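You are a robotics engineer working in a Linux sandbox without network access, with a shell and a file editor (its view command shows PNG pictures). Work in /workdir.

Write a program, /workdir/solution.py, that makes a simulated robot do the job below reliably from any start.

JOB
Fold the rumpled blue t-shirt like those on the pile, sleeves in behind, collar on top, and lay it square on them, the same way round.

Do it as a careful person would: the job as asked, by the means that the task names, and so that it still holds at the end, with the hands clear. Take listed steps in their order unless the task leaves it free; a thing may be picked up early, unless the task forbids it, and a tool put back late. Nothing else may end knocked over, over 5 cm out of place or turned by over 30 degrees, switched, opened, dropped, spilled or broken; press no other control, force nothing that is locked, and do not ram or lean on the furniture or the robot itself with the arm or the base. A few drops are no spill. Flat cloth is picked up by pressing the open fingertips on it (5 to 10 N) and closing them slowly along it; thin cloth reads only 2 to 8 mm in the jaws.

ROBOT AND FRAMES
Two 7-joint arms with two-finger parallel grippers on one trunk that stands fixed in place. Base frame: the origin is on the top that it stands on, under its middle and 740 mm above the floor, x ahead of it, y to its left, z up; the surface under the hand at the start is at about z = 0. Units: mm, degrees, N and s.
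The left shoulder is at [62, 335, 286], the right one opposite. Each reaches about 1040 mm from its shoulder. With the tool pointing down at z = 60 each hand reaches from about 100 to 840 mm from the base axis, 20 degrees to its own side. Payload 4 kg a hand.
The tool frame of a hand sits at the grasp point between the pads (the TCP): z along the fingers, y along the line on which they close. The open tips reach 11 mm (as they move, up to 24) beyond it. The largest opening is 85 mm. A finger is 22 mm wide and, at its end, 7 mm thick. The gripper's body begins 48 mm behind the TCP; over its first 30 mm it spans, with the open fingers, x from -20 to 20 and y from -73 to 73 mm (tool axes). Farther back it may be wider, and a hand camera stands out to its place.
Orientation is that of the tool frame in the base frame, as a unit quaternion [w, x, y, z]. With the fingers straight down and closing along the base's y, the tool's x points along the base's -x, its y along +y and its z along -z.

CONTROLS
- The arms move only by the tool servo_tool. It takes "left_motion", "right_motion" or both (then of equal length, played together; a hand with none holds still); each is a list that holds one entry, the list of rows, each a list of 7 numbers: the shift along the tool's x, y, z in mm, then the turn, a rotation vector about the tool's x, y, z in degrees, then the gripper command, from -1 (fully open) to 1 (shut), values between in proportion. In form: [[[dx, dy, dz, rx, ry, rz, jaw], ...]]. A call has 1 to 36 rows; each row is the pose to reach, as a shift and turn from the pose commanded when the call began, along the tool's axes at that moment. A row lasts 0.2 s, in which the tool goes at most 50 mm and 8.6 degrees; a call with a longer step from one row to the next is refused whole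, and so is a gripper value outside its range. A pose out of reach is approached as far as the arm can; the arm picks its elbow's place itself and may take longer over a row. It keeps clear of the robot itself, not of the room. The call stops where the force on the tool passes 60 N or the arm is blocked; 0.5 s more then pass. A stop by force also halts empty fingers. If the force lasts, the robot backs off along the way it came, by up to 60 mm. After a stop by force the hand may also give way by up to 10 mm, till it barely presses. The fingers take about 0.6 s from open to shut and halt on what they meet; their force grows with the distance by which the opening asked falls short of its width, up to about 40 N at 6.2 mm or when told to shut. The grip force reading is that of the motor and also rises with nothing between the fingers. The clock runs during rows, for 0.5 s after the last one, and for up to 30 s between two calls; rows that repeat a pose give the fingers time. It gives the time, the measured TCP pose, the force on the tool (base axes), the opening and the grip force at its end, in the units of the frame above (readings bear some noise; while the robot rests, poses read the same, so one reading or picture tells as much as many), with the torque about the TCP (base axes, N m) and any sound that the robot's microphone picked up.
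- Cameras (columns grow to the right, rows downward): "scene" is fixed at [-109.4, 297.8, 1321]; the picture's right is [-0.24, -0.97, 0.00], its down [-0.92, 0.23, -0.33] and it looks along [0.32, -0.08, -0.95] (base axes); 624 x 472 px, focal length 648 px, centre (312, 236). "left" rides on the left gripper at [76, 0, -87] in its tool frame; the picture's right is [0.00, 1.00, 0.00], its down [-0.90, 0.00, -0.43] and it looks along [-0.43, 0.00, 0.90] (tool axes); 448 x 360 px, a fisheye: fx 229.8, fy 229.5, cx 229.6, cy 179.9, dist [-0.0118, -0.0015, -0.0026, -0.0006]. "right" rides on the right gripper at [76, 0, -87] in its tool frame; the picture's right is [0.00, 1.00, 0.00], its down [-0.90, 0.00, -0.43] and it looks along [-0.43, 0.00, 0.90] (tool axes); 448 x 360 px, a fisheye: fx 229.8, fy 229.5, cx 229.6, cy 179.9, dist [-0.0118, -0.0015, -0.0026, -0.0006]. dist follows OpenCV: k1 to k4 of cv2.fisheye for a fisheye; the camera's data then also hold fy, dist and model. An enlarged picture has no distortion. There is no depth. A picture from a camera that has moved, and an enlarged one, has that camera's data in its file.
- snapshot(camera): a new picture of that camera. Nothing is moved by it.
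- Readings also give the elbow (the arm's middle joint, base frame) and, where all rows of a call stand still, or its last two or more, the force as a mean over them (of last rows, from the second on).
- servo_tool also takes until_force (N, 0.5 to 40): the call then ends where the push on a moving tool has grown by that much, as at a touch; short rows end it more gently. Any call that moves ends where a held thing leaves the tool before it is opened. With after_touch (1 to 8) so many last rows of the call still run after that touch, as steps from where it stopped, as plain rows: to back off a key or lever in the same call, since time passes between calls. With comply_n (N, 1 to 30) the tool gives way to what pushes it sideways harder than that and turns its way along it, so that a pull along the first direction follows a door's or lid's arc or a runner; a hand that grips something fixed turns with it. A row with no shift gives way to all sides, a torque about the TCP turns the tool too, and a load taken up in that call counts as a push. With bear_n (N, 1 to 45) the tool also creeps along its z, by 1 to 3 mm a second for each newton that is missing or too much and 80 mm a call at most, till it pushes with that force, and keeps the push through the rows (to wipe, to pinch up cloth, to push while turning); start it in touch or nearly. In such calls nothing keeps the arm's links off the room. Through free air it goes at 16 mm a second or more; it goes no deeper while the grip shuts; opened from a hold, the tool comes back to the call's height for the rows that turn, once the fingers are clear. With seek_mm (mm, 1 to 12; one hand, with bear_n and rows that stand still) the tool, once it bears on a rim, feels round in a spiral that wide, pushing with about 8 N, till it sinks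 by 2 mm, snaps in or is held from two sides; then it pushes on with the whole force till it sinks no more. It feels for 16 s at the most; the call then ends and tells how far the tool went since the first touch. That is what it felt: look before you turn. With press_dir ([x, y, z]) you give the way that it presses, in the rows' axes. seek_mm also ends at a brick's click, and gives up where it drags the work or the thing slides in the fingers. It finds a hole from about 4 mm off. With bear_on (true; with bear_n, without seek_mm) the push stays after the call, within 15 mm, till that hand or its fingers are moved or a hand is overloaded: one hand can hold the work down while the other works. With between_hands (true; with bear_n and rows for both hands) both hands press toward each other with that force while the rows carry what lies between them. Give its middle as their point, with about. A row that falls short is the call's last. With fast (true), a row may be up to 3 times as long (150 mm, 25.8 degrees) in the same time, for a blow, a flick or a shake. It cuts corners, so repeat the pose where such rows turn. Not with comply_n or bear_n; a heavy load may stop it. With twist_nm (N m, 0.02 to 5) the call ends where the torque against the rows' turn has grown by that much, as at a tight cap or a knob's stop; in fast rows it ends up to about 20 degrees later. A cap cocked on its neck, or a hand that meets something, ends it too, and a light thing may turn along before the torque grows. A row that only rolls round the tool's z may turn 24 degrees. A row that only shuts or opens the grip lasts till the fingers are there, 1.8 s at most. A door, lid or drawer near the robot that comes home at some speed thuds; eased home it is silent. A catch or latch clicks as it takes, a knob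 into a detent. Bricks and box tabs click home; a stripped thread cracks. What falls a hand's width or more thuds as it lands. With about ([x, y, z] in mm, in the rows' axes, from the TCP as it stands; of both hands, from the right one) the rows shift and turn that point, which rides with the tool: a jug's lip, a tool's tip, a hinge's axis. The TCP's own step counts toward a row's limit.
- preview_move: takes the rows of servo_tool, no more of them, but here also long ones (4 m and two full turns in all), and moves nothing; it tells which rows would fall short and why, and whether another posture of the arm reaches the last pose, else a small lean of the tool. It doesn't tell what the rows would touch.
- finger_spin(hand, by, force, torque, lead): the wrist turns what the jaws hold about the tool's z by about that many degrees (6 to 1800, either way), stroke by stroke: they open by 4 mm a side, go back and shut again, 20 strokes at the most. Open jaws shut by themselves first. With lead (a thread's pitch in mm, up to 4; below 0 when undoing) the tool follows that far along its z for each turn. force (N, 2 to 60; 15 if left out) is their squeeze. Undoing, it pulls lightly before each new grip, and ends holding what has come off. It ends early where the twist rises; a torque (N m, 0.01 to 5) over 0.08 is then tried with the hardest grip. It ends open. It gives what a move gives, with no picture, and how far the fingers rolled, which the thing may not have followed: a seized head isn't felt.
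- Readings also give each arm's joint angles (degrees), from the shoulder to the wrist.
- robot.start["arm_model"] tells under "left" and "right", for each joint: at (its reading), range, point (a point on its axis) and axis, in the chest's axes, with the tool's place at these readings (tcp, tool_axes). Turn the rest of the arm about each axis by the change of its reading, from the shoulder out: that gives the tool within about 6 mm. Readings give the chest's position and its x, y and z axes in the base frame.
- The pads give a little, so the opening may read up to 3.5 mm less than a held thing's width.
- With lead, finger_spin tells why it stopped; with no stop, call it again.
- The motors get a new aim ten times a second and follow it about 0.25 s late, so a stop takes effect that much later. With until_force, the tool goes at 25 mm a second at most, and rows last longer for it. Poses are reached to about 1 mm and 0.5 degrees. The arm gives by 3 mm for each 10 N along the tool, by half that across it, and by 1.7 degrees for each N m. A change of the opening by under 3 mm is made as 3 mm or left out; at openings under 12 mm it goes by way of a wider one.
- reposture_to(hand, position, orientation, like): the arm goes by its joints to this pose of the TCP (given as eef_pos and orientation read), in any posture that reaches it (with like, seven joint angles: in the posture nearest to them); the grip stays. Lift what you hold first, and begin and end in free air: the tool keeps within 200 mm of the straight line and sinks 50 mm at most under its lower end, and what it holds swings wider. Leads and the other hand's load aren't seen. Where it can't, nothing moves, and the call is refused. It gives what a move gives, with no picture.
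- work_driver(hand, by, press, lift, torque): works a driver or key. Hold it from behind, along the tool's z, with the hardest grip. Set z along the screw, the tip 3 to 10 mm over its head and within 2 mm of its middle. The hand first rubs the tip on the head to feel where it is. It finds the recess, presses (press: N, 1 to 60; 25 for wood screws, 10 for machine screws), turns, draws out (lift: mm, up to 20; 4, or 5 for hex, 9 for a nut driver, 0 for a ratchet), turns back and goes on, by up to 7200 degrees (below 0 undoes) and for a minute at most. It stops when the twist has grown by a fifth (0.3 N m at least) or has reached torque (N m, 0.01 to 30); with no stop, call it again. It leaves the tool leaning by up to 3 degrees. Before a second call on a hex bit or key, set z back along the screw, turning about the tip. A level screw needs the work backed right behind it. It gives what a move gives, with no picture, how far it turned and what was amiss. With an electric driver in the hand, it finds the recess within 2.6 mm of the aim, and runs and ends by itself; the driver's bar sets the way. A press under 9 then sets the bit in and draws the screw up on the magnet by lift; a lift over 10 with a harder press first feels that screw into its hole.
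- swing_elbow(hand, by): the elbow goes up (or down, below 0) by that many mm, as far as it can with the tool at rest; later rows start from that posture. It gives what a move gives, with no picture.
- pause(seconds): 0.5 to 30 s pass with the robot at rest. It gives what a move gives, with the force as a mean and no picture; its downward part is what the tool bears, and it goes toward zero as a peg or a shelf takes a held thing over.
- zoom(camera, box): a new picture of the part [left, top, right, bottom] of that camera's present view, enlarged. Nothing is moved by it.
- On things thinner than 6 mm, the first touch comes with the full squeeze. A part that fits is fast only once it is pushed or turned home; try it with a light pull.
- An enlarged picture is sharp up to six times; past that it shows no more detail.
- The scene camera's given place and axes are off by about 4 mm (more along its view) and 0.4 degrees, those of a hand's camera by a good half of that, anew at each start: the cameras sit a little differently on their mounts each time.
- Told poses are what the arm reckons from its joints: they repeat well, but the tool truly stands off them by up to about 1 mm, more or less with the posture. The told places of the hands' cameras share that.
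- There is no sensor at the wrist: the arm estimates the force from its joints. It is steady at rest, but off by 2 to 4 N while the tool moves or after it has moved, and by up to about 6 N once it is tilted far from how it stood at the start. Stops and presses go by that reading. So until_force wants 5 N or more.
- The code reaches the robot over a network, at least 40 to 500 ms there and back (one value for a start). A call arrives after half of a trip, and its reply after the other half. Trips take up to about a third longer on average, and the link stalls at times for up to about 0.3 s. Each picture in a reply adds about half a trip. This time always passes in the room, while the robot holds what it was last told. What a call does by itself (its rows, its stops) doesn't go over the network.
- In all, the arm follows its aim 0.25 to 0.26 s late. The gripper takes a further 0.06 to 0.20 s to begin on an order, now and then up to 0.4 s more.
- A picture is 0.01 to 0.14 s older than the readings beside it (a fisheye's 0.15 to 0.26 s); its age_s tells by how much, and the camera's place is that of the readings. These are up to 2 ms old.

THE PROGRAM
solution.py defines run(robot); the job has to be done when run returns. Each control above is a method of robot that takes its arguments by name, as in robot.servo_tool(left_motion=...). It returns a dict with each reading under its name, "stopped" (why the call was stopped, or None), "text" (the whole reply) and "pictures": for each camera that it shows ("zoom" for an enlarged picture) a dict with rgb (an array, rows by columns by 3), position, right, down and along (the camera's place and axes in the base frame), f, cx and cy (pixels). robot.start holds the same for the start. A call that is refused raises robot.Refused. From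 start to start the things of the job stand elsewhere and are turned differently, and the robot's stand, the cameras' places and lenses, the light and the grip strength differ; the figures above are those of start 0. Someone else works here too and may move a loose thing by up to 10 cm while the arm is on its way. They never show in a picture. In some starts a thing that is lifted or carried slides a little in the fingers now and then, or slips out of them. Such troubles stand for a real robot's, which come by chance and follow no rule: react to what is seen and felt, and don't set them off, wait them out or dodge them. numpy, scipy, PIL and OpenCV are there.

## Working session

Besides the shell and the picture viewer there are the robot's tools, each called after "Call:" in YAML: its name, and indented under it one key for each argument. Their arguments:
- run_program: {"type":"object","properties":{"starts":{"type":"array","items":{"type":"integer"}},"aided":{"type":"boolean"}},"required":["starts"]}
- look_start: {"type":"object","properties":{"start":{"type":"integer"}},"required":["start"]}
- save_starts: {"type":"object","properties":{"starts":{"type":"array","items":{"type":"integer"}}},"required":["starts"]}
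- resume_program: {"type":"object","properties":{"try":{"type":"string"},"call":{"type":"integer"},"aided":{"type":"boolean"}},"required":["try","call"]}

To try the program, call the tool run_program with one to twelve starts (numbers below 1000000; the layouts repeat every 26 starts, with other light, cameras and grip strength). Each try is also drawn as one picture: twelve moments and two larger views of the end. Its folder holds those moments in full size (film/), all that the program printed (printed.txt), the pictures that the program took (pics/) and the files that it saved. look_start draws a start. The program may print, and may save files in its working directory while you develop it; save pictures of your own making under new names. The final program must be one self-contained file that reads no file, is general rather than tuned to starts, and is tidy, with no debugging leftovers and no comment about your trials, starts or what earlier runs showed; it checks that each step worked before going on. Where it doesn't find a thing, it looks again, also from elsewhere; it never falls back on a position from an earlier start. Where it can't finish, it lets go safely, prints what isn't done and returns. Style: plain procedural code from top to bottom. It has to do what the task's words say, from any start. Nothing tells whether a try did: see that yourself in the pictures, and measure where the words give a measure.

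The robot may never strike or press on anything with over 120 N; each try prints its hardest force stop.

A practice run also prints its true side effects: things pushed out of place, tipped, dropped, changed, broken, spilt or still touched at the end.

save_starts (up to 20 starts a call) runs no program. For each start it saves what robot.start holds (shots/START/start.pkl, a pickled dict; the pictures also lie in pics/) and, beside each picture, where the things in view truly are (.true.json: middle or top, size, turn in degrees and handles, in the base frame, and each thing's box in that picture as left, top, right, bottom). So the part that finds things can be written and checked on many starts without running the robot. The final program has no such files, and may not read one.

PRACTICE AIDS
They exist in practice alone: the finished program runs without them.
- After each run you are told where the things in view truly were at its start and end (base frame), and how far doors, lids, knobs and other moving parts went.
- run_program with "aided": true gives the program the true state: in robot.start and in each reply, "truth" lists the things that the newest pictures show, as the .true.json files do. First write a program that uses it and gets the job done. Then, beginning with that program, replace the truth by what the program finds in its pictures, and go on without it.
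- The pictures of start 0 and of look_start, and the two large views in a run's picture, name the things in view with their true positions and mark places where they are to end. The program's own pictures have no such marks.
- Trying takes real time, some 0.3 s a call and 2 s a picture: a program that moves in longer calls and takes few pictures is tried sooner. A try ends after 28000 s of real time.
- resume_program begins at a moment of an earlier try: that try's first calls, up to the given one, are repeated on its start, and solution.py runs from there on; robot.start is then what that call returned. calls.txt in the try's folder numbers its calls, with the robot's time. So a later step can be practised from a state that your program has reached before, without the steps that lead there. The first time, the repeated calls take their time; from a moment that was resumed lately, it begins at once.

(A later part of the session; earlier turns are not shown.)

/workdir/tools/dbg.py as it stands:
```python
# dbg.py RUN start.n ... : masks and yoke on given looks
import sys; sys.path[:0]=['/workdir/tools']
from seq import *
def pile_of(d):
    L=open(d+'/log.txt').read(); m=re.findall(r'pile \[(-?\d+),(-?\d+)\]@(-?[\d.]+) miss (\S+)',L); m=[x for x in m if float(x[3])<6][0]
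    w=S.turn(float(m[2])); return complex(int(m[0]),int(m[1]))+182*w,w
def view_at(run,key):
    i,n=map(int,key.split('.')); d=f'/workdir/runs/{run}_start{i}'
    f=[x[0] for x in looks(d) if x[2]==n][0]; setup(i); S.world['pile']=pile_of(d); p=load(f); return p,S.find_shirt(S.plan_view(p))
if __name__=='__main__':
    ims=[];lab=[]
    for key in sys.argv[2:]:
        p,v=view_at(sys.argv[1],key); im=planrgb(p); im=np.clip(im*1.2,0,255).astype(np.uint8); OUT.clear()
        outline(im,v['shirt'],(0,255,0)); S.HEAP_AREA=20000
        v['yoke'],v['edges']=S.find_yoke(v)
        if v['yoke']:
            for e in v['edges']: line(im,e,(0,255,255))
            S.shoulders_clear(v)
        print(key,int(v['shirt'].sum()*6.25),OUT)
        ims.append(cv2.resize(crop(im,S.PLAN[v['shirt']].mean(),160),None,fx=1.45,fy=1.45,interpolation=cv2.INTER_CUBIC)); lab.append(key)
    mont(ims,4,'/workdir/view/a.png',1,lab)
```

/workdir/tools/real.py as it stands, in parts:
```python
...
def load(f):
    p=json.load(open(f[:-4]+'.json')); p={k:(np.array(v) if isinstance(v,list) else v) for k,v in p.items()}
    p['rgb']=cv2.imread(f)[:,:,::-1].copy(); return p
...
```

View /workdir/view/a.png

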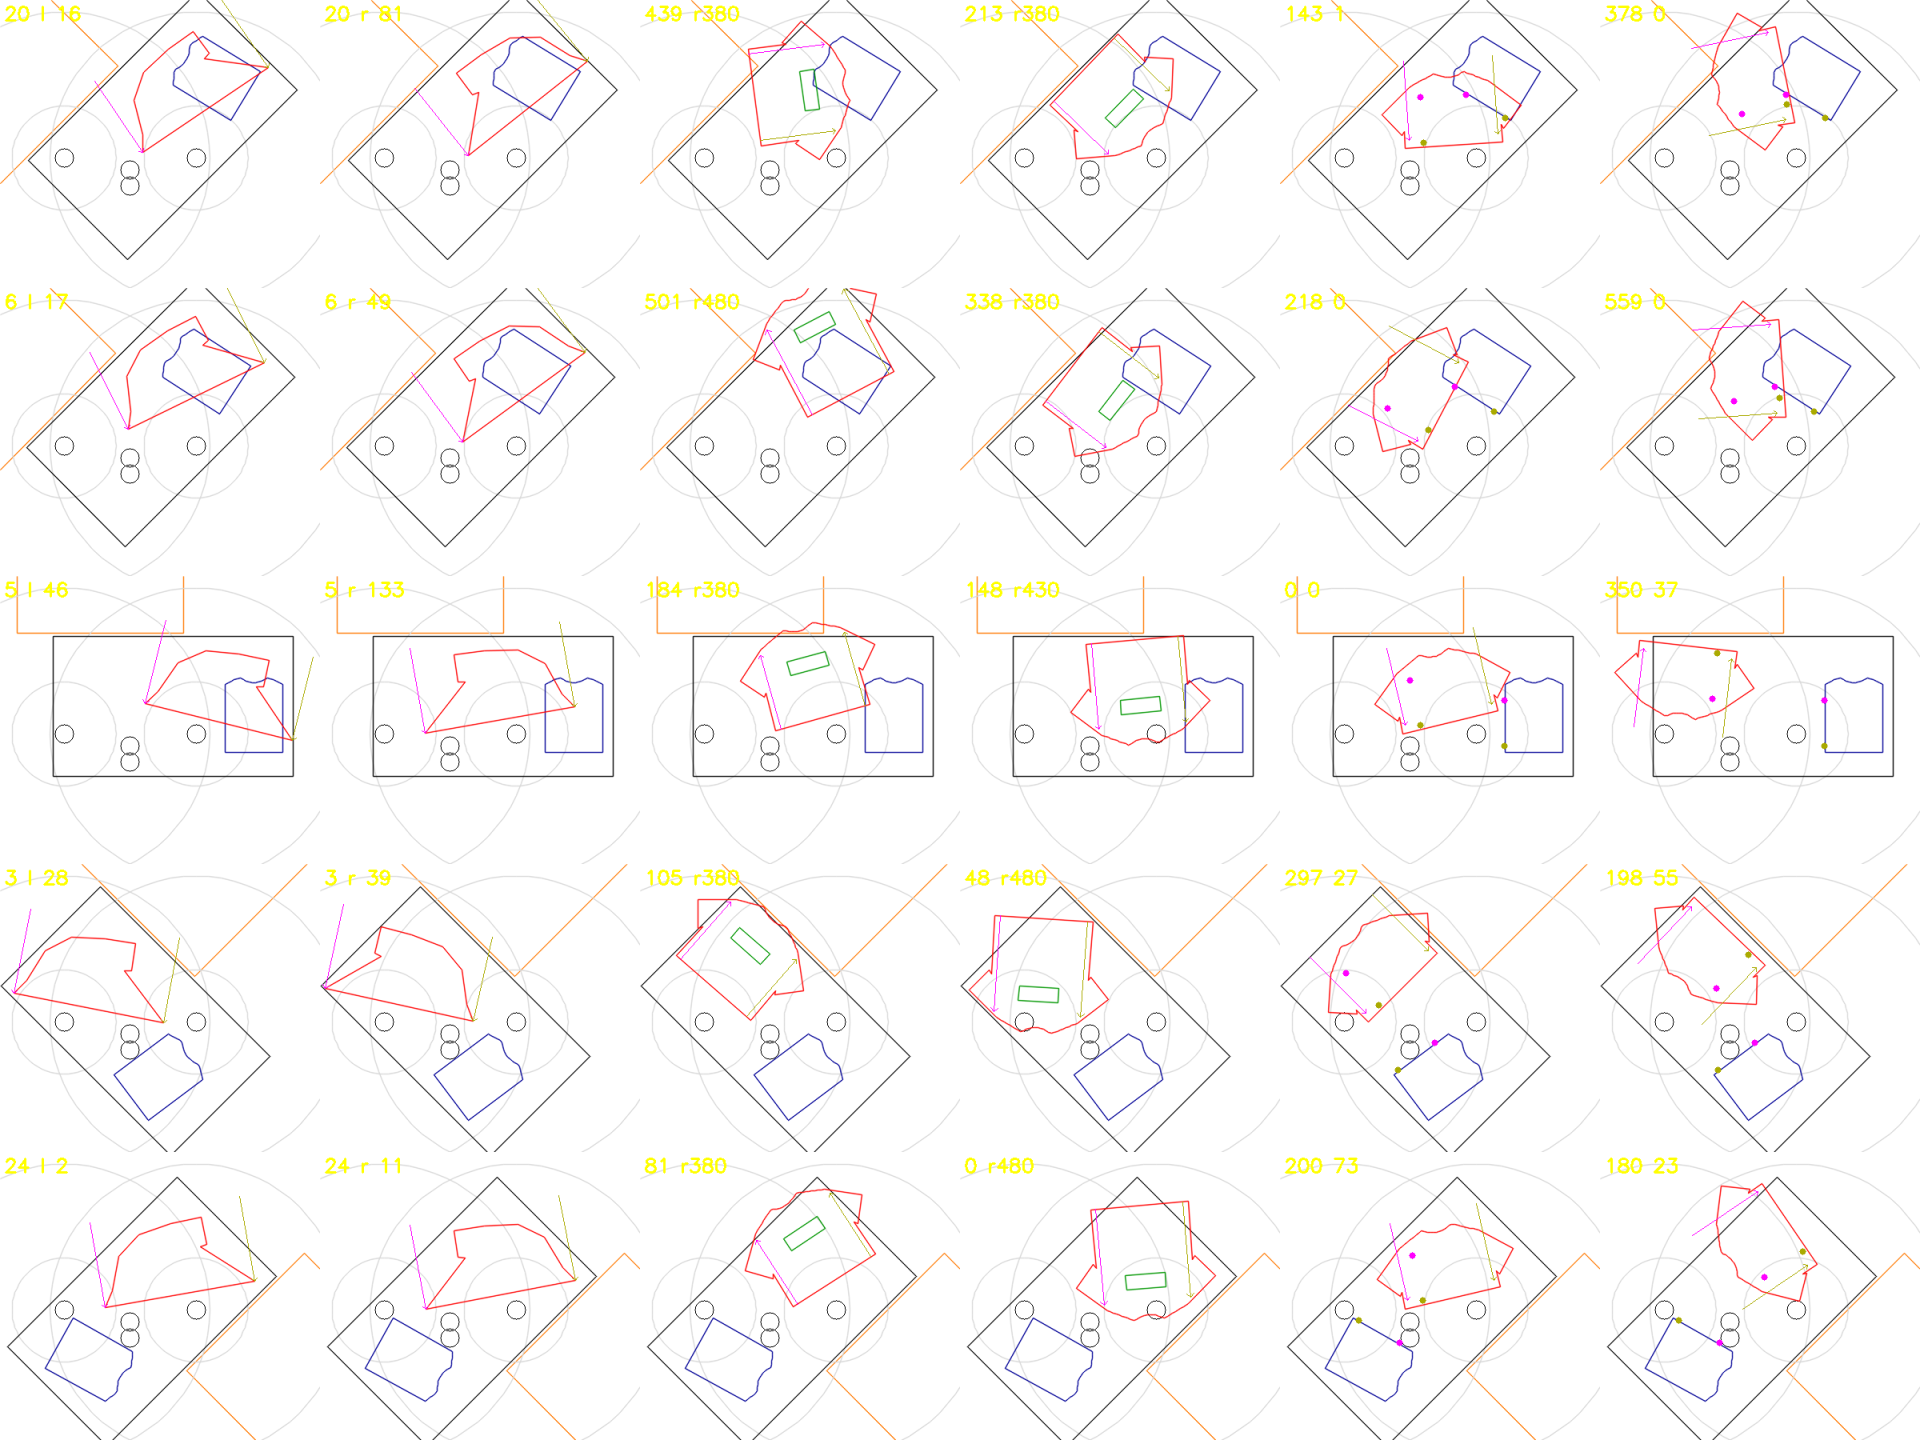

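```bash
cd /workdir; grep -v "^  [0-9]* \(t \|snap\|zoom\)" runs/018_start52/log.txt | grep "^trail\|^tail\|^tip\|^corner\|^spread" | cut -c1-150; echo; for r in 017 018; do for d in runs/${r}_start*; do awk -v n=${d##*start} '/^trail/{t=$2" "$3" "$5} /^tail/{l=$3" "$5} /^tip/{print n%26, t, l, $2, $4}' $d/log.txt; done; done > /tmp/tips.txt; python3 - <<'E'
import re,numpy as np
R=[]
for l in open('/tmp/tips.txt'):
    m=re.match(r'(\d+) (\w+) \[(-?\d+),(-?\d+)\]@(\S+) (\S+) (\d+) (-?\d+) \[(-?\d+),(-?\d+)\] (\d+)',l)
    o=complex(int(m[3]),int(m[4])); w=np.exp(1j*np.radians(float(m[5]))); t=complex(int(m[9]),int(m[10])); q=(t-o)/w
    R.append((int(m[7]),q.real,q.imag,abs(t),int(m[11])))
R=np.array(R); print(len(R)); 
for top in (520,790):
    a=R[R[:,0]==top]; print(top,len(a),np.percentile(a[:,1],[0,5,25,50,75,95,100]).round(),np.percentile(a[:,2],[0,5,25,50,75,95,100]).round())
print(np.sort(R[:,3]).round()[:25])
E
```

```text
trail right [346,242]@-101.5 cost 60
tail top 520 landing 63
tip [288,173] hang 475
trail left [192,-80]@74.0 cost 61
tail top 790 landing 102
tip [285,17] hang 717
spread left [180,184]@177.0 -1 cost 0
corner right [292,-58] sleeve left True
trail right [346,242]@-101.5 cost 64
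tail top 790 landing 188
tip [359,30] hang 655
trail left [200,-84]@75.0 cost 59
tail top 790 landing 62
tip [260,-19] hang 746
spread left [184,196]@174.5 -1 cost 1
corner left [420,118] sleeve left True
trail left [192,-80]@74.0 cost 62
tail top 790 landing -13
tip [67,-40] hang 800
trail left [192,-80]@74.0 cost 66
tail top 790 landing 8
tip [73,-19] hang 784
trail left [192,-80]@74.0 cost 66
tail top 790 landing 14
tip [77,-15] hang 780
trail left [192,-80]@74.0 cost 66
tail top 790 landing 19
tip [68,-8] hang 776
trail left [192,-80]@74.0 cost 66
tail top 790 landing 25
tip [68,-3] hang 772
trail left [192,-80]@74.0 cost 66
tail top 790 landing 24
tip [65,-3] hang 773
corner left [310,15] sleeve left False
trail left [192,-80]@74.0 cost 58
tail top 790 landing 314
tail top 614 landing 79
tip [291,-10] hang 557
trail right [346,242]@-101.5 cost 63
tail top 790 landing 258
tail top 654 landing 61
tip [351,162] hang 610
trail left [192,-80]@74.0 cost 62
tail top 790 landing 138
tip [224,70] hang 690
spread left [176,184]@178.0 -1 cost 0
corner right [600,135] sleeve left True
trail right [346,242]@-101.5 cost 63
tail top 790 landing 194
tip [175,65] hang 650
trail left [170,-70]@71.0 cost 57
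tail top 790 landing 74
tip [260,-5] hang 736
spread left [184,194]@175.0 -1 cost 0

157
520 24 [ 65.  66.  77. 112. 133. 188. 224.] [-109. -100.  -81.  -42.  -21.    2.   87.]
790 119 [-19.  -1.  40.  73. 107. 178. 211.] [-132.  -71.  -26.   25.   49.  128.  143.]
[ 65.  68.  68.  75.  78.  78. 105. 110. 136. 144. 149. 165. 168. 172.
 173. 174. 177. 178. 181. 183. 187. 187. 187. 192. 195.]
```

```bash
cd /workdir; python3 - <<'E'
import json,glob
for s in (13,0,5):
    for f in glob.glob(f'/workdir/shots/{s}/pics/*scene*.true.json'):
        d=json.load(open(f)); d=d if isinstance(d,list) else d.get('things',d)
        for t in d:
            if 'shirt' in json.dumps(t): print(s,json.dumps(t)[:420])
E
cat tools/fin.py | head -30; cat tools/smooth.py | head -30
```

```text
13 {"name": "blue t-shirt", "centre": [140.0, -100.0, 45.0], "corners": [[117.0, -208.0, 1.0], [281.0, -174.0, 2.0], [205.0, 31.0, 1.0], [44.0, -63.0, 90.0]], "top_z": 133.0, "own_corners": [[130.0, -107.0, 55.0], [208.0, -153.0, 1.0], [145.0, -126.0, 1.0], [228.0, -11.0, 1.0]], "lies_open": 0.13, "neck": [170.0, -76.0, 4.0], "box": [207, 250, 363, 390]}
13 {"name": "folded blue t-shirt", "centre": [506.0, -367.0, 29.0], "size": [286.0, 372.0, 20.0], "yaw": -51.0, "tilt": 0, "foot_top_z": [20.0, 39.0], "box": [392, 360, 624, 472]}
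13 {"name": "folded blue t-shirt", "centre": [519.0, -357.0, 9.0], "size": [286.0, 372.0, 20.0], "yaw": -53.0, "tilt": 0, "foot_top_z": [-4.0, 22.0], "box": [379, 358, 559, 472]}
0 {"name": "blue t-shirt", "centre": [232.0, 141.0, 45.0], "corners": [[207.0, 240.0, 90.0], [132.0, 96.0, 1.0], [256.0, -18.0, 2.0], [377.0, 165.0, 1.0]], "top_z": 133.0, "own_corners": [[221.0, 144.0, 55.0], [229.0, 54.0, 1.0], [214.0, 121.0, 1.0], [356.0, 121.0, 1.0]], "lies_open": 0.13, "neck": [269.0, 130.0, 4.0], "box": [295, 210, 416, 323]}
5 {"name": "blue t-shirt", "centre": [205.0, -102.0, 45.0], "corners": [[136.0, -187.0, 1.0], [297.0, -232.0, 2.0], [324.0, -15.0, 1.0], [138.0, -24.0, 90.0]], "top_z": 133.0, "own_corners": [[194.0, -103.0, 55.0], [241.0, -180.0, 2.0], [198.0, -127.0, 1.0], [325.0, -63.0, 1.0]], "lies_open": 0.13, "neck": [243.0, -95.0, 4.0], "box": [211, 267, 337, 388]}
# fin.py RUN starts... : the doubled shirt in its own frame and the packet in the pile's frame, 1 px = 1 mm
import sys; sys.path[:0]=['/workdir/tools']
from seq import *
def framed(p,frame,z,half=300,top=110,bot=490):
    P=S.place(frame,(top-np.arange(top+bot))[:,None]+1j*(half-np.arange(2*half)))
    c,r,seen=S.pixels(p,P,z); im=cv2.remap(np.ascontiguousarray(p['rgb'][...,::-1]),c,r,cv2.INTER_CUBIC)
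    im=np.clip(im*1.35,0,255).astype(np.uint8); im[~seen]//=2
    q=lambda a:(int(half-a.imag),int(top-a.real))
    o=np.r_[S.top_edge(np.linspace(-143,143,41)),-364+143j,-364-143j]
    for a in np.r_[o,np.arange(-364,-30,12)+143j,np.arange(-364,-30,12)-143j,-364+1j*np.arange(-143,143,12)]: cv2.circle(im,q(a),1,(0,255,255),-1)
    return im
def frames(d,key):
    return [(complex(int(m[1]),int(m[2])),S.turn(float(m[3]))) for m in re.finditer(key+r' \[(-?\d+),(-?\d+)\]@(-?[\d.]+)',open(d+'/log.txt').read())]
if __name__=='__main__':
    ims=[];lab=[]
    for i in sys.argv[2:]:
        d=f'/workdir/runs/{sys.argv[1]}_start{i}'; Ls=looks(d); F={'length':frames(d,'length fold'),'side':frames(d,'side fold')}; pl=frames(d,'\npile')[-1]
        for w in('length','side','final'):
            f=[x for x in Ls if x[1]==w]
            if not f: ims.append(np.zeros((600,600,3),np.uint8)); lab.append(''); continue
            ims.append(framed(load(f[-1][0]),F[w][-1] if w in F else (pl[0]+182*pl[1],pl[1]),60 if w=='final' else 6)); lab.append(f'{i} {w}')
    mont(ims,3 if len(ims)<=9 else 6,'/workdir/view/a.png',1 if len(ims)<=9 else 0.55,lab)
import sys; sys.path[:0]=['/workdir/tools']
from fin import *
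from dbg import pile_of
from scipy import ndimage
ims=[];lab=[]
for run in sys.argv[1:]:
  for d in sorted(glob.glob(f'/workdir/runs/{run}_start*')):
    i=int(d.split('start')[1])
    for f,w,n in [x for x in looks(d) if x[1]=='final' and x[0]][:2]:
        setup(i); S.world['pile']=pile_of(d); p=load(f); v=S.plan_view(p,56)
        ch=S.find_print(v,S.inside(S.pile_box(),S.PLAN)>-40)
        if not ch: continue
        P=S.place(ch,(40-2.5*np.arange(180))[:,None]+1j*(200-2.5*np.arange(160)))
        L=np.log(np.maximum(v['blue'],0.02))
        g=abs(ndimage.gaussian_filter(L,1.0)-ndimage.gaussian_filter(L,3))
        q=S.local(ch,S.PLAN)
        face=(S.depth_in(v['cloth'])>22)&(S.inside(S.pile_box(),S.PLAN)>5)&~((abs(q.real+192)<62)&(abs(q.imag)<125))&(abs(q+5)>118)&(q.real<-70)
        a=[int((g[face]>t).sum()*6.25) for t in(0.04,0.06,0.09)]
        rgb=planrgb(p,56); im=S.sample(rgb,P); im=np.clip(im*1.3,0,255).astype(np.uint8)
        gm=np.clip(S.sample(g,P)*2000,0,255).astype(np.uint8); gm=np.dstack([gm,gm,gm]); gm[~S.sample(face,P),0]=150
        ims.append(cv2.resize(np.hstack([im,gm]),None,fx=1.48,fy=1.48,interpolation=cv2.INTER_CUBIC)); lab.append(f'{i}.{n} {a}')
mont(ims,4,'/workdir/view/a.png',1,lab)
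```

```bash
cd /workdir; wc -l src/*.py; cat src/1_head.py src/2_move.py
```

```text
  128 src/1_head.py
  361 src/2_move.py
  327 src/3_see.py
  157 src/4_plan.py
  636 src/5_job.py
    6 src/6_dev.py
 1615 total
"""Fold a rumpled t-shirt like those on the pile and lay it square on them.

The shirt is shaken out by taking its lowest point from hand to hand, and laid
down so that its shoulders show. Hung from the shoulders, it is laid down
doubled to the length of the pile. Hung from one side fold, it is laid on the
pile so that both sides and sleeves end behind. A look after each step decides
the next one.

Places on the table are complex numbers x + iy, in mm. A frame is a pair
(origin, unit direction). A shirt's frame has its origin between the two neck
points, and its direction points out of the collar.
"""
from contextlib import suppress
from itertools import product

import cv2
import numpy as np
from scipy import ndimage, stats
from scipy.spatial.transform import Rotation
import time, traceback  #dev

HANDS = ("left", "right")
OTHER = {"left": "right", "right": "left"}
OUTWARD = {"left": 1, "right": -1}

# Robot: links, fingertips past the TCP, and the camera mast that leans back between the arms.
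SHOULDER_Z, UPPER_ARM, FOREARM, HAND, TIPS = 286, 421, 314, 334, 24
POST, POST_GAP = -50 + 0j, 92
MAST = np.r_[np.linspace([25, 0, 0], [-265, 0, 1100], 23), np.linspace([45, 0, 110], [-110, 0, 110], 4),
             np.linspace([-52, 0, 852], [-160, 0, 852], 3), [[-85, 0, 785]]]
LOOK_Z = 400
OPEN, NARROW, SHUT = 85, 50, 0

# The neighbouring bench: its height over the table, and the distance that hands keep from it.
BENCH_Z, BENCH_GAP = 160, 65

# Garment: its pattern, and its size when folded.
SHIRT_LENGTH, SHIRT_HALF, SLEEVE_HALF = 660, 245, 349
NECK_HALF, NECK_DIP, SEAM_HALF, SEAM_DOWN, SLEEVE_DOWN = 73, 25, 204, 62, 189
SLEEVE_SHAPE = np.array([-80 + 225j, -189 + 349j, -298 + 254j, -278 + 231j])
HEM_SHAPE = np.array([-470 + 245j, -660 + 245j, -660 + 55j])
FOLD_LENGTH, FOLD_HALF, PILE_Z = 364, 142, 39
HEAP_AREA = 75000

# What the jaws read at least when they hold a fold of the doubled shirt.
DOUBLE_FOLD = 5.8

# The bands of the print: from and to below the neck, half width, and how much redder and bluer than the cloth.
PRINT_BANDS = (157, 195, 102, 1, 0.6), (202, 208, 101, 0.8, 0), (217, 229, 89, 0.8, 0)
PRINT_DOWN = 185

# Laying: how far the hands travel, and how far from the middle they take the cloth.
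SPREAD_RUN, FLAT_RUN, WIDE_GRIP = 430, 480, 222

# Where folds are aimed, from the neck and from the middle; they roll a little as they are laid.
WAIST_LINE, NEAR_LINE, FAR_LINE = 354, 149, 162

# No new shaking is begun after this many seconds.
TIME_LIMIT = 1200

# The plan view into which pictures are drawn.
CELL, CORNER, CELLS = 2.5, -650 - 950j, 640
PLAN = CORNER + CELL * (np.arange(CELLS)[:, None] + 1j * np.arange(CELLS))

rig = {}
world = {}
V = {}  #dev


def log(*a):  #dev
    with open("log.txt", "a") as f: print(*a, file=f)  #dev


def ri(a):  #dev
    a = np.asarray(a)  #dev
    if np.iscomplexobj(a): a = np.stack([a.real, a.imag], -1)  #dev
    return str(np.round(a).astype(int).tolist()).replace(" ", "")  #dev


def fr(f):  #dev
    return f"{ri(f[0])}@{bearing(f[1]):.1f}"  #dev


def turn(degrees):
    return np.exp(1j * np.radians(degrees))


def bearing(vector):
    return np.degrees(np.angle(vector))


def near(angle, middle, period=360):
    """The equivalent of an angle that lies nearest to middle."""
    return middle + (angle - middle + period / 2) % period - period / 2


def over(value, limit=0):
    return np.maximum(value - limit, 0)


def place(frame, points):
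    return frame[0] + frame[1] * points


def local(frame, points):
    return (points - frame[0]) / frame[1]


def along_line(corners, count=None):
    """Points on a line through corners, CELL apart."""
    run = np.cumsum(abs(np.diff(corners, prepend=corners[0])))
    return np.interp(np.arange(0, run[-1], CELL), run, corners)[:count]


def mesh(along, across):
    return (np.asarray(along)[:, None] + 1j * np.asarray(across)).ravel()


def unit(vector):
    return vector / (abs(vector) + 1e-9)


def inside(box, points):
    """Depth of points in a rectangle, given as (centre frame, half length, half width)."""
    points = local(box[0], points)
    return np.minimum(box[1] - abs(points.real), box[2] - abs(points.imag))


# ------------------------------------------------------------------ moving
# A hand's state is [x, y, z of the shut fingertips, yaw, gap, lean x, lean y].

def aim(point=None, z=np.nan, yaw=np.nan, gap=np.nan, lean=None):
    """A goal for a hand; what is left out stays as it is."""
    point, lean = (complex(np.nan, np.nan) if v is None else v for v in (point, lean))
    return np.array([point.real, point.imag, z, yaw, gap, lean.real, lean.imag])


def leg(goals, step=45, rows=1, paired=False):
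    """One stretch of a move: mm a row, least rows, and whether cloth joins the hands."""
    return goals, step, rows, paired


def both(**goal):
    return {hand: aim(**goal) for hand in HANDS}


def spots(states=None):
    return {hand: complex(*state[:2]) for hand, state in (states or rig["state"]).items()}


def spot(hand):
    return spots()[hand]


def swing(points, goals):
    """How far the line between the hands turns when they go from points to goals."""
    return near(bearing(goals["left"] - goals["right"]), 90) - near(bearing(points["left"] - points["right"]), 90)


def heading(hand, point):
    """Bearing from the arm's base, with the seam of the angle toward the post."""
    return near(bearing(point - rig["base"][hand]), 80 * OUTWARD[hand])


def least_tilt(radius, z):
    """The smallest outward tilt of the tool with which the arm gets there in comfort."""
    tilt = np.radians(np.arange(-35, 95, 0.5))
    out = radius[:, None] - HAND * np.sin(tilt)
    up = z[:, None] + HAND * np.cos(tilt) - SHOULDER_Z
    span = np.hypot(out, up)
    elbow = np.arccos(np.clip((span ** 2 - UPPER_ARM ** 2 - FOREARM ** 2) / (2 * UPPER_ARM * FOREARM), -1, 1))
    shoulder = np.arctan2(out, up) - np.arctan2(FOREARM * np.sin(elbow), UPPER_ARM + FOREARM * np.cos(elbow))
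    wrist = np.degrees(np.pi - tilt - shoulder - elbow)
    cost = over(span, 715) + over(270, span) + 5 * over(wrist, 104) + 1e-3 * abs(tilt)
    return np.degrees(tilt[np.argmin(cost, axis=1)])


def poses(hand, states):
    """TCP positions and orientations for rows of states."""
    out = states[:, 0] + 1j * states[:, 1] - rig["base"][hand]
    lean = least_tilt(abs(out), states[:, 2]) * out / abs(out) + states[:, 5] + 1j * states[:, 6]
    level = np.zeros(len(states))
    rotation = (Rotation.from_rotvec(np.c_[lean.imag, -lean.real, level], degrees=True)
                * Rotation.from_rotvec(np.c_[level, level, states[:, 3]], degrees=True)
                * Rotation.from_rotvec([np.pi, 0, 0]))
    return states[:, :3] - rotation.apply([0, 0, TIPS]), rotation


def measured(hand):
    w, x, y, z = rig["reading"][hand + "_orientation"]
    return np.array(rig["reading"][hand + "_eef_pos"], float), Rotation.from_quat([x, y, z, w])


def resync(hand):
    """Take the hand's state from its reading."""
    position, rotation = rig["sent"][hand] = measured(hand)
    state = rig["state"][hand]
    state[:3] = position + rotation.apply([0, 0, TIPS])
    x, y, z = rotation.apply([0, 0, 1])
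    lean = np.degrees(np.arccos(np.clip(-z, -1, 1))) * turn(bearing(complex(x, y)))
    upright = Rotation.from_rotvec([-lean.imag, lean.real, 0], degrees=True) * rotation
    state[3] = near(bearing(complex(*upright.apply([1, 0, 0])[:2])), state[3])
    out = spot(hand) - rig["base"][hand]
    lean -= least_tilt(np.array([abs(out)]), state[2:3])[0] * out / abs(out)
    state[5:] = lean.real, lean.imag


def keep(reply):
    rig["reading"] = {**rig["reading"], **reply}
    cap("all")  #dev
    r = rig["reading"]; rig["n"] = rig.get("n", 0) + 1  #dev
    log(" ", rig["n"], "t", r["t"], "real %.0f" % (time.time() - rig["t0"]), r.get("stopped") or "", *[f"{h[0]}{ri(r[h + '_eef_pos'])} f{ri(r[h + '_contact_force'])} o{r[h + '_opening']} J{ri(r[h + '_joint angles'])}" for h in HANDS])  #dev
    return reply


def between(start, end, paired):
    """States on the way, about 10 mm apart: round each arm's base, or round the middle of a pair."""
    shares = np.linspace(0, 1, 6 + int(max(np.linalg.norm(end[hand][:3] - start[hand][:3]) for hand in start) / 10))
    states = {hand: start[hand] + shares[:, None] * (end[hand] - start[hand]) for hand in start}
    for hand in start:
        if paired:
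            centre_a, centre_b = sum(spots(start).values()) / 2, sum(spots(end).values()) / 2
            middle = 90 * OUTWARD[hand]
        else:
            centre_a = centre_b = rig["base"][hand]
            middle = 80 * OUTWARD[hand]
        a, b = spots(start)[hand] - centre_a, spots(end)[hand] - centre_b
        by = near(bearing(b), middle) - near(bearing(a), middle)
        point = centre_a + shares * (centre_b - centre_a) + a * (1 + shares * (abs(b / a) - 1)) * turn(shares * by)
        states[hand][:, 0], states[hand][:, 1] = point.real, point.imag
    return states


def squeeze(points, others, distance):
    """For rows of points: the cost of coming within a distance of other points."""
    gaps = np.linalg.norm(points[:, :, None] - others, axis=-1).min(axis=(1, 2))
    return over(distance, gaps) ** 2 / 15


def posture(hand, states):
    """Points along an arm for rows of states, and the cost of each for the joints and for what stands fixed."""
    positions, rotations = poses(hand, states)
    base, axis = rig["base"][hand], rotations.apply([0, 0, 1])
    wrist = positions - (HAND - TIPS) * axis
    out = wrist[:, 0] + 1j * wrist[:, 1] - base
    aside = out / unit(states[:, 0] + 1j * states[:, 1] - base)
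    line = np.copysign(abs(out), aside.real) + 1j * (wrist[:, 2] - SHOULDER_Z)
    span = abs(line)
    upper = UPPER_ARM * unit(line) * np.exp(1j * np.arccos(np.clip((span ** 2 + UPPER_ARM ** 2 - FOREARM ** 2) / (2 * span * UPPER_ARM), -1, 1)))
    elbow = base + upper.real * unit(out) * np.sign(aside.real)
    elbow = np.c_[elbow.real, elbow.imag, SHOULDER_Z + upper.imag]
    fore = (wrist - elbow) / np.linalg.norm(wrist - elbow, axis=1, keepdims=True)
    points = np.stack([*np.linspace([[base.real, base.imag, SHOULDER_Z]], elbow, 5)[2:], *np.linspace(elbow, wrist, 5)[1:],
                       *np.linspace(wrist, positions - 85 * axis, 4)[1:]], axis=1)
    bend = np.degrees(np.arccos(np.clip((fore * axis).sum(1), -1, 1)))
    roll = rotations.inv().apply(fore) @ [1, 1j, 0]
    cost = 3 * (over(span, 724) + over(265, span)) + 6 * over(bend, 107) + 6 * abs(roll) * over(abs(bearing(roll)), 155)
    cost += over(130, abs(out)) * abs(unit(aside).imag) + 3 * over(100, points[:, -1, 2])
    points = np.concatenate([points, (positions + rotations.apply([55, 0, -87]))[:, None]], axis=1)
    columns = np.concatenate([np.linspace([foot.real, foot.imag, 0], [foot.real, foot.imag, SHOULDER_Z + 110 * (arm != hand)], 7)
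                              for arm, foot in rig["base"].items()])
    by_bench = np.minimum(inside(world["bench"], points @ [1, 1j, 0]), BENCH_Z - points[..., 2]).max(1)
    return points, cost + squeeze(points, MAST, 100) + squeeze(points, columns, 120) + over(by_bench, -65) ** 2 / 5


def steer(states):
    """Lean and turn a pair of hands, step by step, so that the arms keep clear. Tells the worst cost on the way."""
    (left, left_cost), (right, right_cost) = (posture(hand, states[hand]) for hand in HANDS)
    if (left_cost + right_cost + squeeze(left, right[:, None], 130)).max() < 2 and all(abs(way[0, 5:]).max() < 3 for way in states.values()):
        return 0
    nudges = np.zeros((75, 7))
    nudges[:, [3, 5, 6]] = np.stack(np.meshgrid([0, -5, 5], [0, -2, 2, -4, 4], [0, -2, 2, -4, 4]), -1).reshape(-1, 3)
    arms, changes, worst = {"left": left[0], "right": right[0]}, {hand: np.zeros_like(states[hand]) for hand in HANDS}, 0
    for i in range(1, len(left)):
        for hand in HANDS:
            change = changes[hand][i - 1] + nudges
            options = states[hand][i] + change
            points, cost = posture(hand, options)
            cost += squeeze(points, arms[OTHER[hand]], 130)
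            best = np.argmin(cost + 0.3 * np.hypot(options[:, 5], options[:, 6]) + 0.5 * abs(change[:, 3]))
            changes[hand][i], arms[hand], worst = change[best], points[best], max(worst, cost[best])
    for hand in HANDS:
        states[hand][1:] += ndimage.gaussian_filter1d(changes[hand], 1.5, axis=0, mode="nearest")[1:]
    return worst


def take_turns(states):
    """Let two free hands go together, or one after the other where that keeps the arms farther apart."""
    left, right = (posture(hand, states[hand])[0] for hand in HANDS)
    run = np.arange(len(left))
    early, late = np.r_[run, 0 * run + run[-1]], np.r_[0 * run, run]
    orders = (run, run), (early, late), (late, early)
    costs = [squeeze(left[i], right[j][:, None], 170).max() + 15 * (i is not run) for i, j in orders]
    if np.argmin(costs) or min(costs) > 100: log("   turns", ri(costs))  #dev
    return {hand: states[hand][order] for hand, order in zip(HANDS, orders[np.argmin(costs)])}


def rows_of(now, legs):
    """The state of each hand in every row of legs that begin at now, and the worst cost of steering."""
    fast = max(one[1] for one in legs) > 48
    paths, worst = {hand: [] for hand in now}, 0
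    for goals, step, rows, paired in legs:
        end = {hand: np.where(np.isnan(goals.get(hand, aim())), now[hand], goals.get(hand, aim())) for hand in now}
        for hand in HANDS * paired:
            end[hand][3] += swing(spots(now), spots(end)) * np.isnan(goals[hand][3])
        states = between(now, end, paired)
        if paired:
            worst = max(worst, steer(states))
        elif len(goals) > 1:
            states = take_turns(states)
        need = 0
        for hand, way in states.items():
            positions, rotations = poses(hand, way)
            shift = np.maximum(np.linalg.norm(np.diff(way[:, :3], axis=0), axis=1) / step,
                               np.linalg.norm(np.diff(positions, axis=0), axis=1) / (130 if fast else 46))
            twist = np.degrees((rotations[:-1].inv() * rotations[1:]).magnitude()) / (14 if fast else 7)
            need = np.maximum(np.maximum(need, (rows - 1e-6) / len(shift)), np.maximum(shift, twist))
        total = np.r_[0, np.cumsum(need)]
        at_rows = np.linspace(0, total[-1], int(np.ceil(total[-1])) + 1)[1:]
        for hand, way in states.items():
            paths[hand].extend(np.transpose([np.interp(at_rows, total, column) for column in way.T]))
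        now = {hand: way[-1] for hand, way in states.items()}
    return {hand: np.array(path) for hand, path in paths.items()}, worst


def send(paths, options):
    """Play up to 36 states a hand. Tells why the call stopped, if it did."""
    motions, ends = {}, {}
    for hand, states in paths.items():
        positions, rotations = poses(hand, states)
        position, rotation = rig["sent"][hand]
        rows = np.c_[rotation.inv().apply(positions - position),
                     (rotation.inv() * rotations).as_rotvec(degrees=True),
                     np.clip(1 - 2 * states[:, 4] / OPEN, -1, 1)]
        motions[hand + "_motion"] = [rows.tolist()]
        ends[hand] = positions[-1], rotations[-1]
    try:
        stopped = keep(rig["robot"].servo_tool(**motions, **options))["stopped"]
    except rig["robot"].Refused as refusal:
        log("REFUSED", refusal)  #dev
        keep(rig["robot"].pause(seconds=0.5))
        stopped = str(refusal)
    for hand, (position, rotation) in ends.items():
        rig["state"][hand], rig["sent"][hand] = paths[hand][-1].copy(), (position, rotation)
        true_position, true_rotation = measured(hand)
        miss = np.linalg.norm(true_position - position)
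        if stopped or "bear_n" in options or miss > 4 or (true_rotation.inv() * rotation).magnitude() > 0.025:
            if "bear_n" not in options: log("   OFF", hand, ri(true_position - position), round(np.degrees((true_rotation.inv() * rotation).magnitude()), 1), [l[:200] for l in rig["reading"]["text"].split("\n") if "row" in l])  #dev
            resync(hand)
        if stopped:
            opening = rig["reading"][hand + "_opening"]
            rig["state"][hand][4] = SHUT if opening < 18 else opening
        if miss > 60 and not stopped and "bear_n" not in options:
            stopped = "the %s arm fell short" % hand
    return stopped


def move(*legs, **options):
    """Play legs one after another. A stop raises RuntimeError, unless a touch was asked for."""
    paths, worst = rows_of({hand: rig["state"][hand] for hand in HANDS if any(hand in one[0] for one in legs)}, legs)
    if worst > 5: log("   steered %.0f" % worst, [ri(p[np.argmax(np.hypot(*p[:, 5:].T)), 5:]) for p in paths.values()])  #dev
    if max(one[1] for one in legs) > 48:
        options["fast"] = True
    for first in range(0, max(map(len, paths.values())), 36):
        stopped = send({hand: path[first:first + 36] for hand, path in paths.items()}, options)
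        if stopped and "until_force" in options:
            return
        if stopped:
            raise RuntimeError(stopped)


def rest(hand, radius=340):
    """The goal at which an empty hand is out of the way."""
    return aim(rig["base"][hand] + radius * turn(30 * OUTWARD[hand]), LOOK_Z, 30 * OUTWARD[hand], OPEN, 0j)


def unwind(allowed):
    """Bring each arm whose elbow has swivelled more than allowed to rest by its joints, so that it has room to turn again."""
    for attempt, hand in product(range(3), HANDS):
        if abs(rig["reading"][hand + "_joint angles"][2]) < max(allowed, 30 * attempt):
            continue
        if rig["state"][hand][2] < 300:
            with suppress(RuntimeError):
                move(leg({hand: aim(z=LOOK_Z)}, 60))
        state = rest(hand, 400 + 50 * attempt)
        if holds(hand):
            state[2], state[4] = 600, SHUT
        positions, rotations = poses(hand, state[None])
        x, y, z, w = rotations[0].as_quat().tolist()
        try:
            keep(rig["robot"].reposture_to(hand=hand, position=positions[0].tolist(), orientation=[w, x, y, z],
                                           like=[-OUTWARD[hand] * float(state[3]), 15, 0, 72, 0, 95, 0]))
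        except rig["robot"].Refused as refusal:
            log("REFUSED", refusal)  #dev
            continue
        rig["state"][hand] = state
        resync(hand)


def holds(hand):
    return rig["state"][hand][4] == SHUT and rig["reading"][hand + "_opening"] > 0.5


def check_hold(*hands):
    for hand in hands:
        if not holds(hand):
            raise RuntimeError("the %s hand has lost the shirt" % hand)


def wrist_turn(hand, point, closing, spin):
    """The yaw, from the arm's heading, at which a hand closes along a line and has room for a spin."""
    return near(bearing(1j * closing) - heading(hand, point), -np.clip(spin / 2, -75, 75), 180)


def spin_to(points, goals):
    """How far each wrist turns when a pair of hands goes from points to goals."""
    return {hand: swing(points, goals) - bearing(goals[hand] - base) + bearing(points[hand] - base) for hand, base in rig["base"].items()}


def gather(points, approach, press=7, shifts=None):
    """After the legs of an approach, press the open fingertips on the cloth at points and shut them."""
    floors = {hand: (PILE_Z + 10) * (in_pile(point) > -35) for hand, point in points.items()}
    move(*approach, *[leg({hand: aim(z=floors[hand] + z) for hand in points}, step) for z, step in ((55, 70), (16, 30), (3, 10))])
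    shifts = shifts or dict.fromkeys(points, 0)
    try:
        move(leg({hand: aim() for hand in points}, rows=2),
             leg({hand: aim(spot(hand) + 0.6 * shifts[hand], gap=20) for hand in points}, rows=3),
             leg({hand: aim(spot(hand) + shifts[hand], gap=SHUT) for hand in points}), bear_n=press)
    except RuntimeError:
        move(leg({hand: aim(gap=SHUT) for hand in points}))
    check_hold(*points)


def pinch(points, closings, goals=None, gap=NARROW, **options):
    """Pinch the cloth at points, with the fingers shutting along closings.

    A pair of hands is turned so that it can go on to goals. Near the bench a hand leans away from it.
    """
    above = {}
    for hand, point in points.items():
        yaw = heading(hand, point) + wrist_turn(hand, point, closings[hand], spin_to(points, goals)[hand] if goals else 0)
        lean = np.clip(0.45 * (inside(world["bench"], point) + 135), 0, 24) * (world["bench"][0][1] / turn(yaw)).real * turn(yaw)
        above[hand] = aim(point, 240, yaw, gap, lean)
    gather(points, [leg(above, 100)], **options)


def pair_leg(points, z, step=45):
    """A leg for two hands that cloth joins; they stay above the pile."""
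    lowest = {hand: (PILE_Z + 10) * (in_pile(points[hand]) > -25) for hand in HANDS}
    return leg({hand: aim(points[hand], max(z, lowest[hand])) for hand in HANDS}, step, paired=True)


def spanned(points, span):
    """Two points, moved along their line till they are span apart."""
    middle = sum(points.values()) / 2
    return {hand: middle + unit(point - middle) * span / 2 for hand, point in points.items()}


def gates(points):
    """The places that a pair of hands passes on its way to points, if those are beside the robot or behind it."""
    middle, span = sum(points.values()) / 2, abs(points["left"] - points["right"])
    if abs(middle.imag) > 420:
        passes = [(440 - 380j, 45)] * int(middle.real < 330)
    else:
        passes = [(190 - 110j, 20), (-170 - 170j, -5)] * int(middle.real < 0)
    lines = [centre + span / 2 * turn(way) * np.array([1, -1]) for centre, way in passes]
    return [dict(zip(HANDS, line if middle.imag < 0 else line.conj()[::-1])) for line in lines]


def come_back():
    """Take the hands back through the gates that they have passed."""
    passed = [gate for gate in rig["gates"][::-1] if sum(gate.values()).real > sum(spots().values()).real - 200]
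    if passed:
        z = max(rig["state"]["left"][2], 400)
        move(pair_leg(spots(), z - 100, 60), *[pair_leg(gate, z, 60) for gate in passed])
    rig["gates"] = []


def let_go(hands, gap=36):
    """Open the hands and draw them out of the cloth."""
    move(leg({hand: aim(gap=gap) for hand in hands}, rows=2))
    draw_out(hands)


def draw_out(hands):
    tips = {hand: rig["state"][hand][:3] - rig["sent"][hand][1].apply([0, 0, 55]) for hand in hands}
    move(leg({hand: aim(complex(*tip[:2]), tip[2]) for hand, tip in tips.items()}, 25),
         leg({hand: aim(z=max(tip[2], 200)) for hand, tip in tips.items()}, 50, paired=len(hands) > 1))
```

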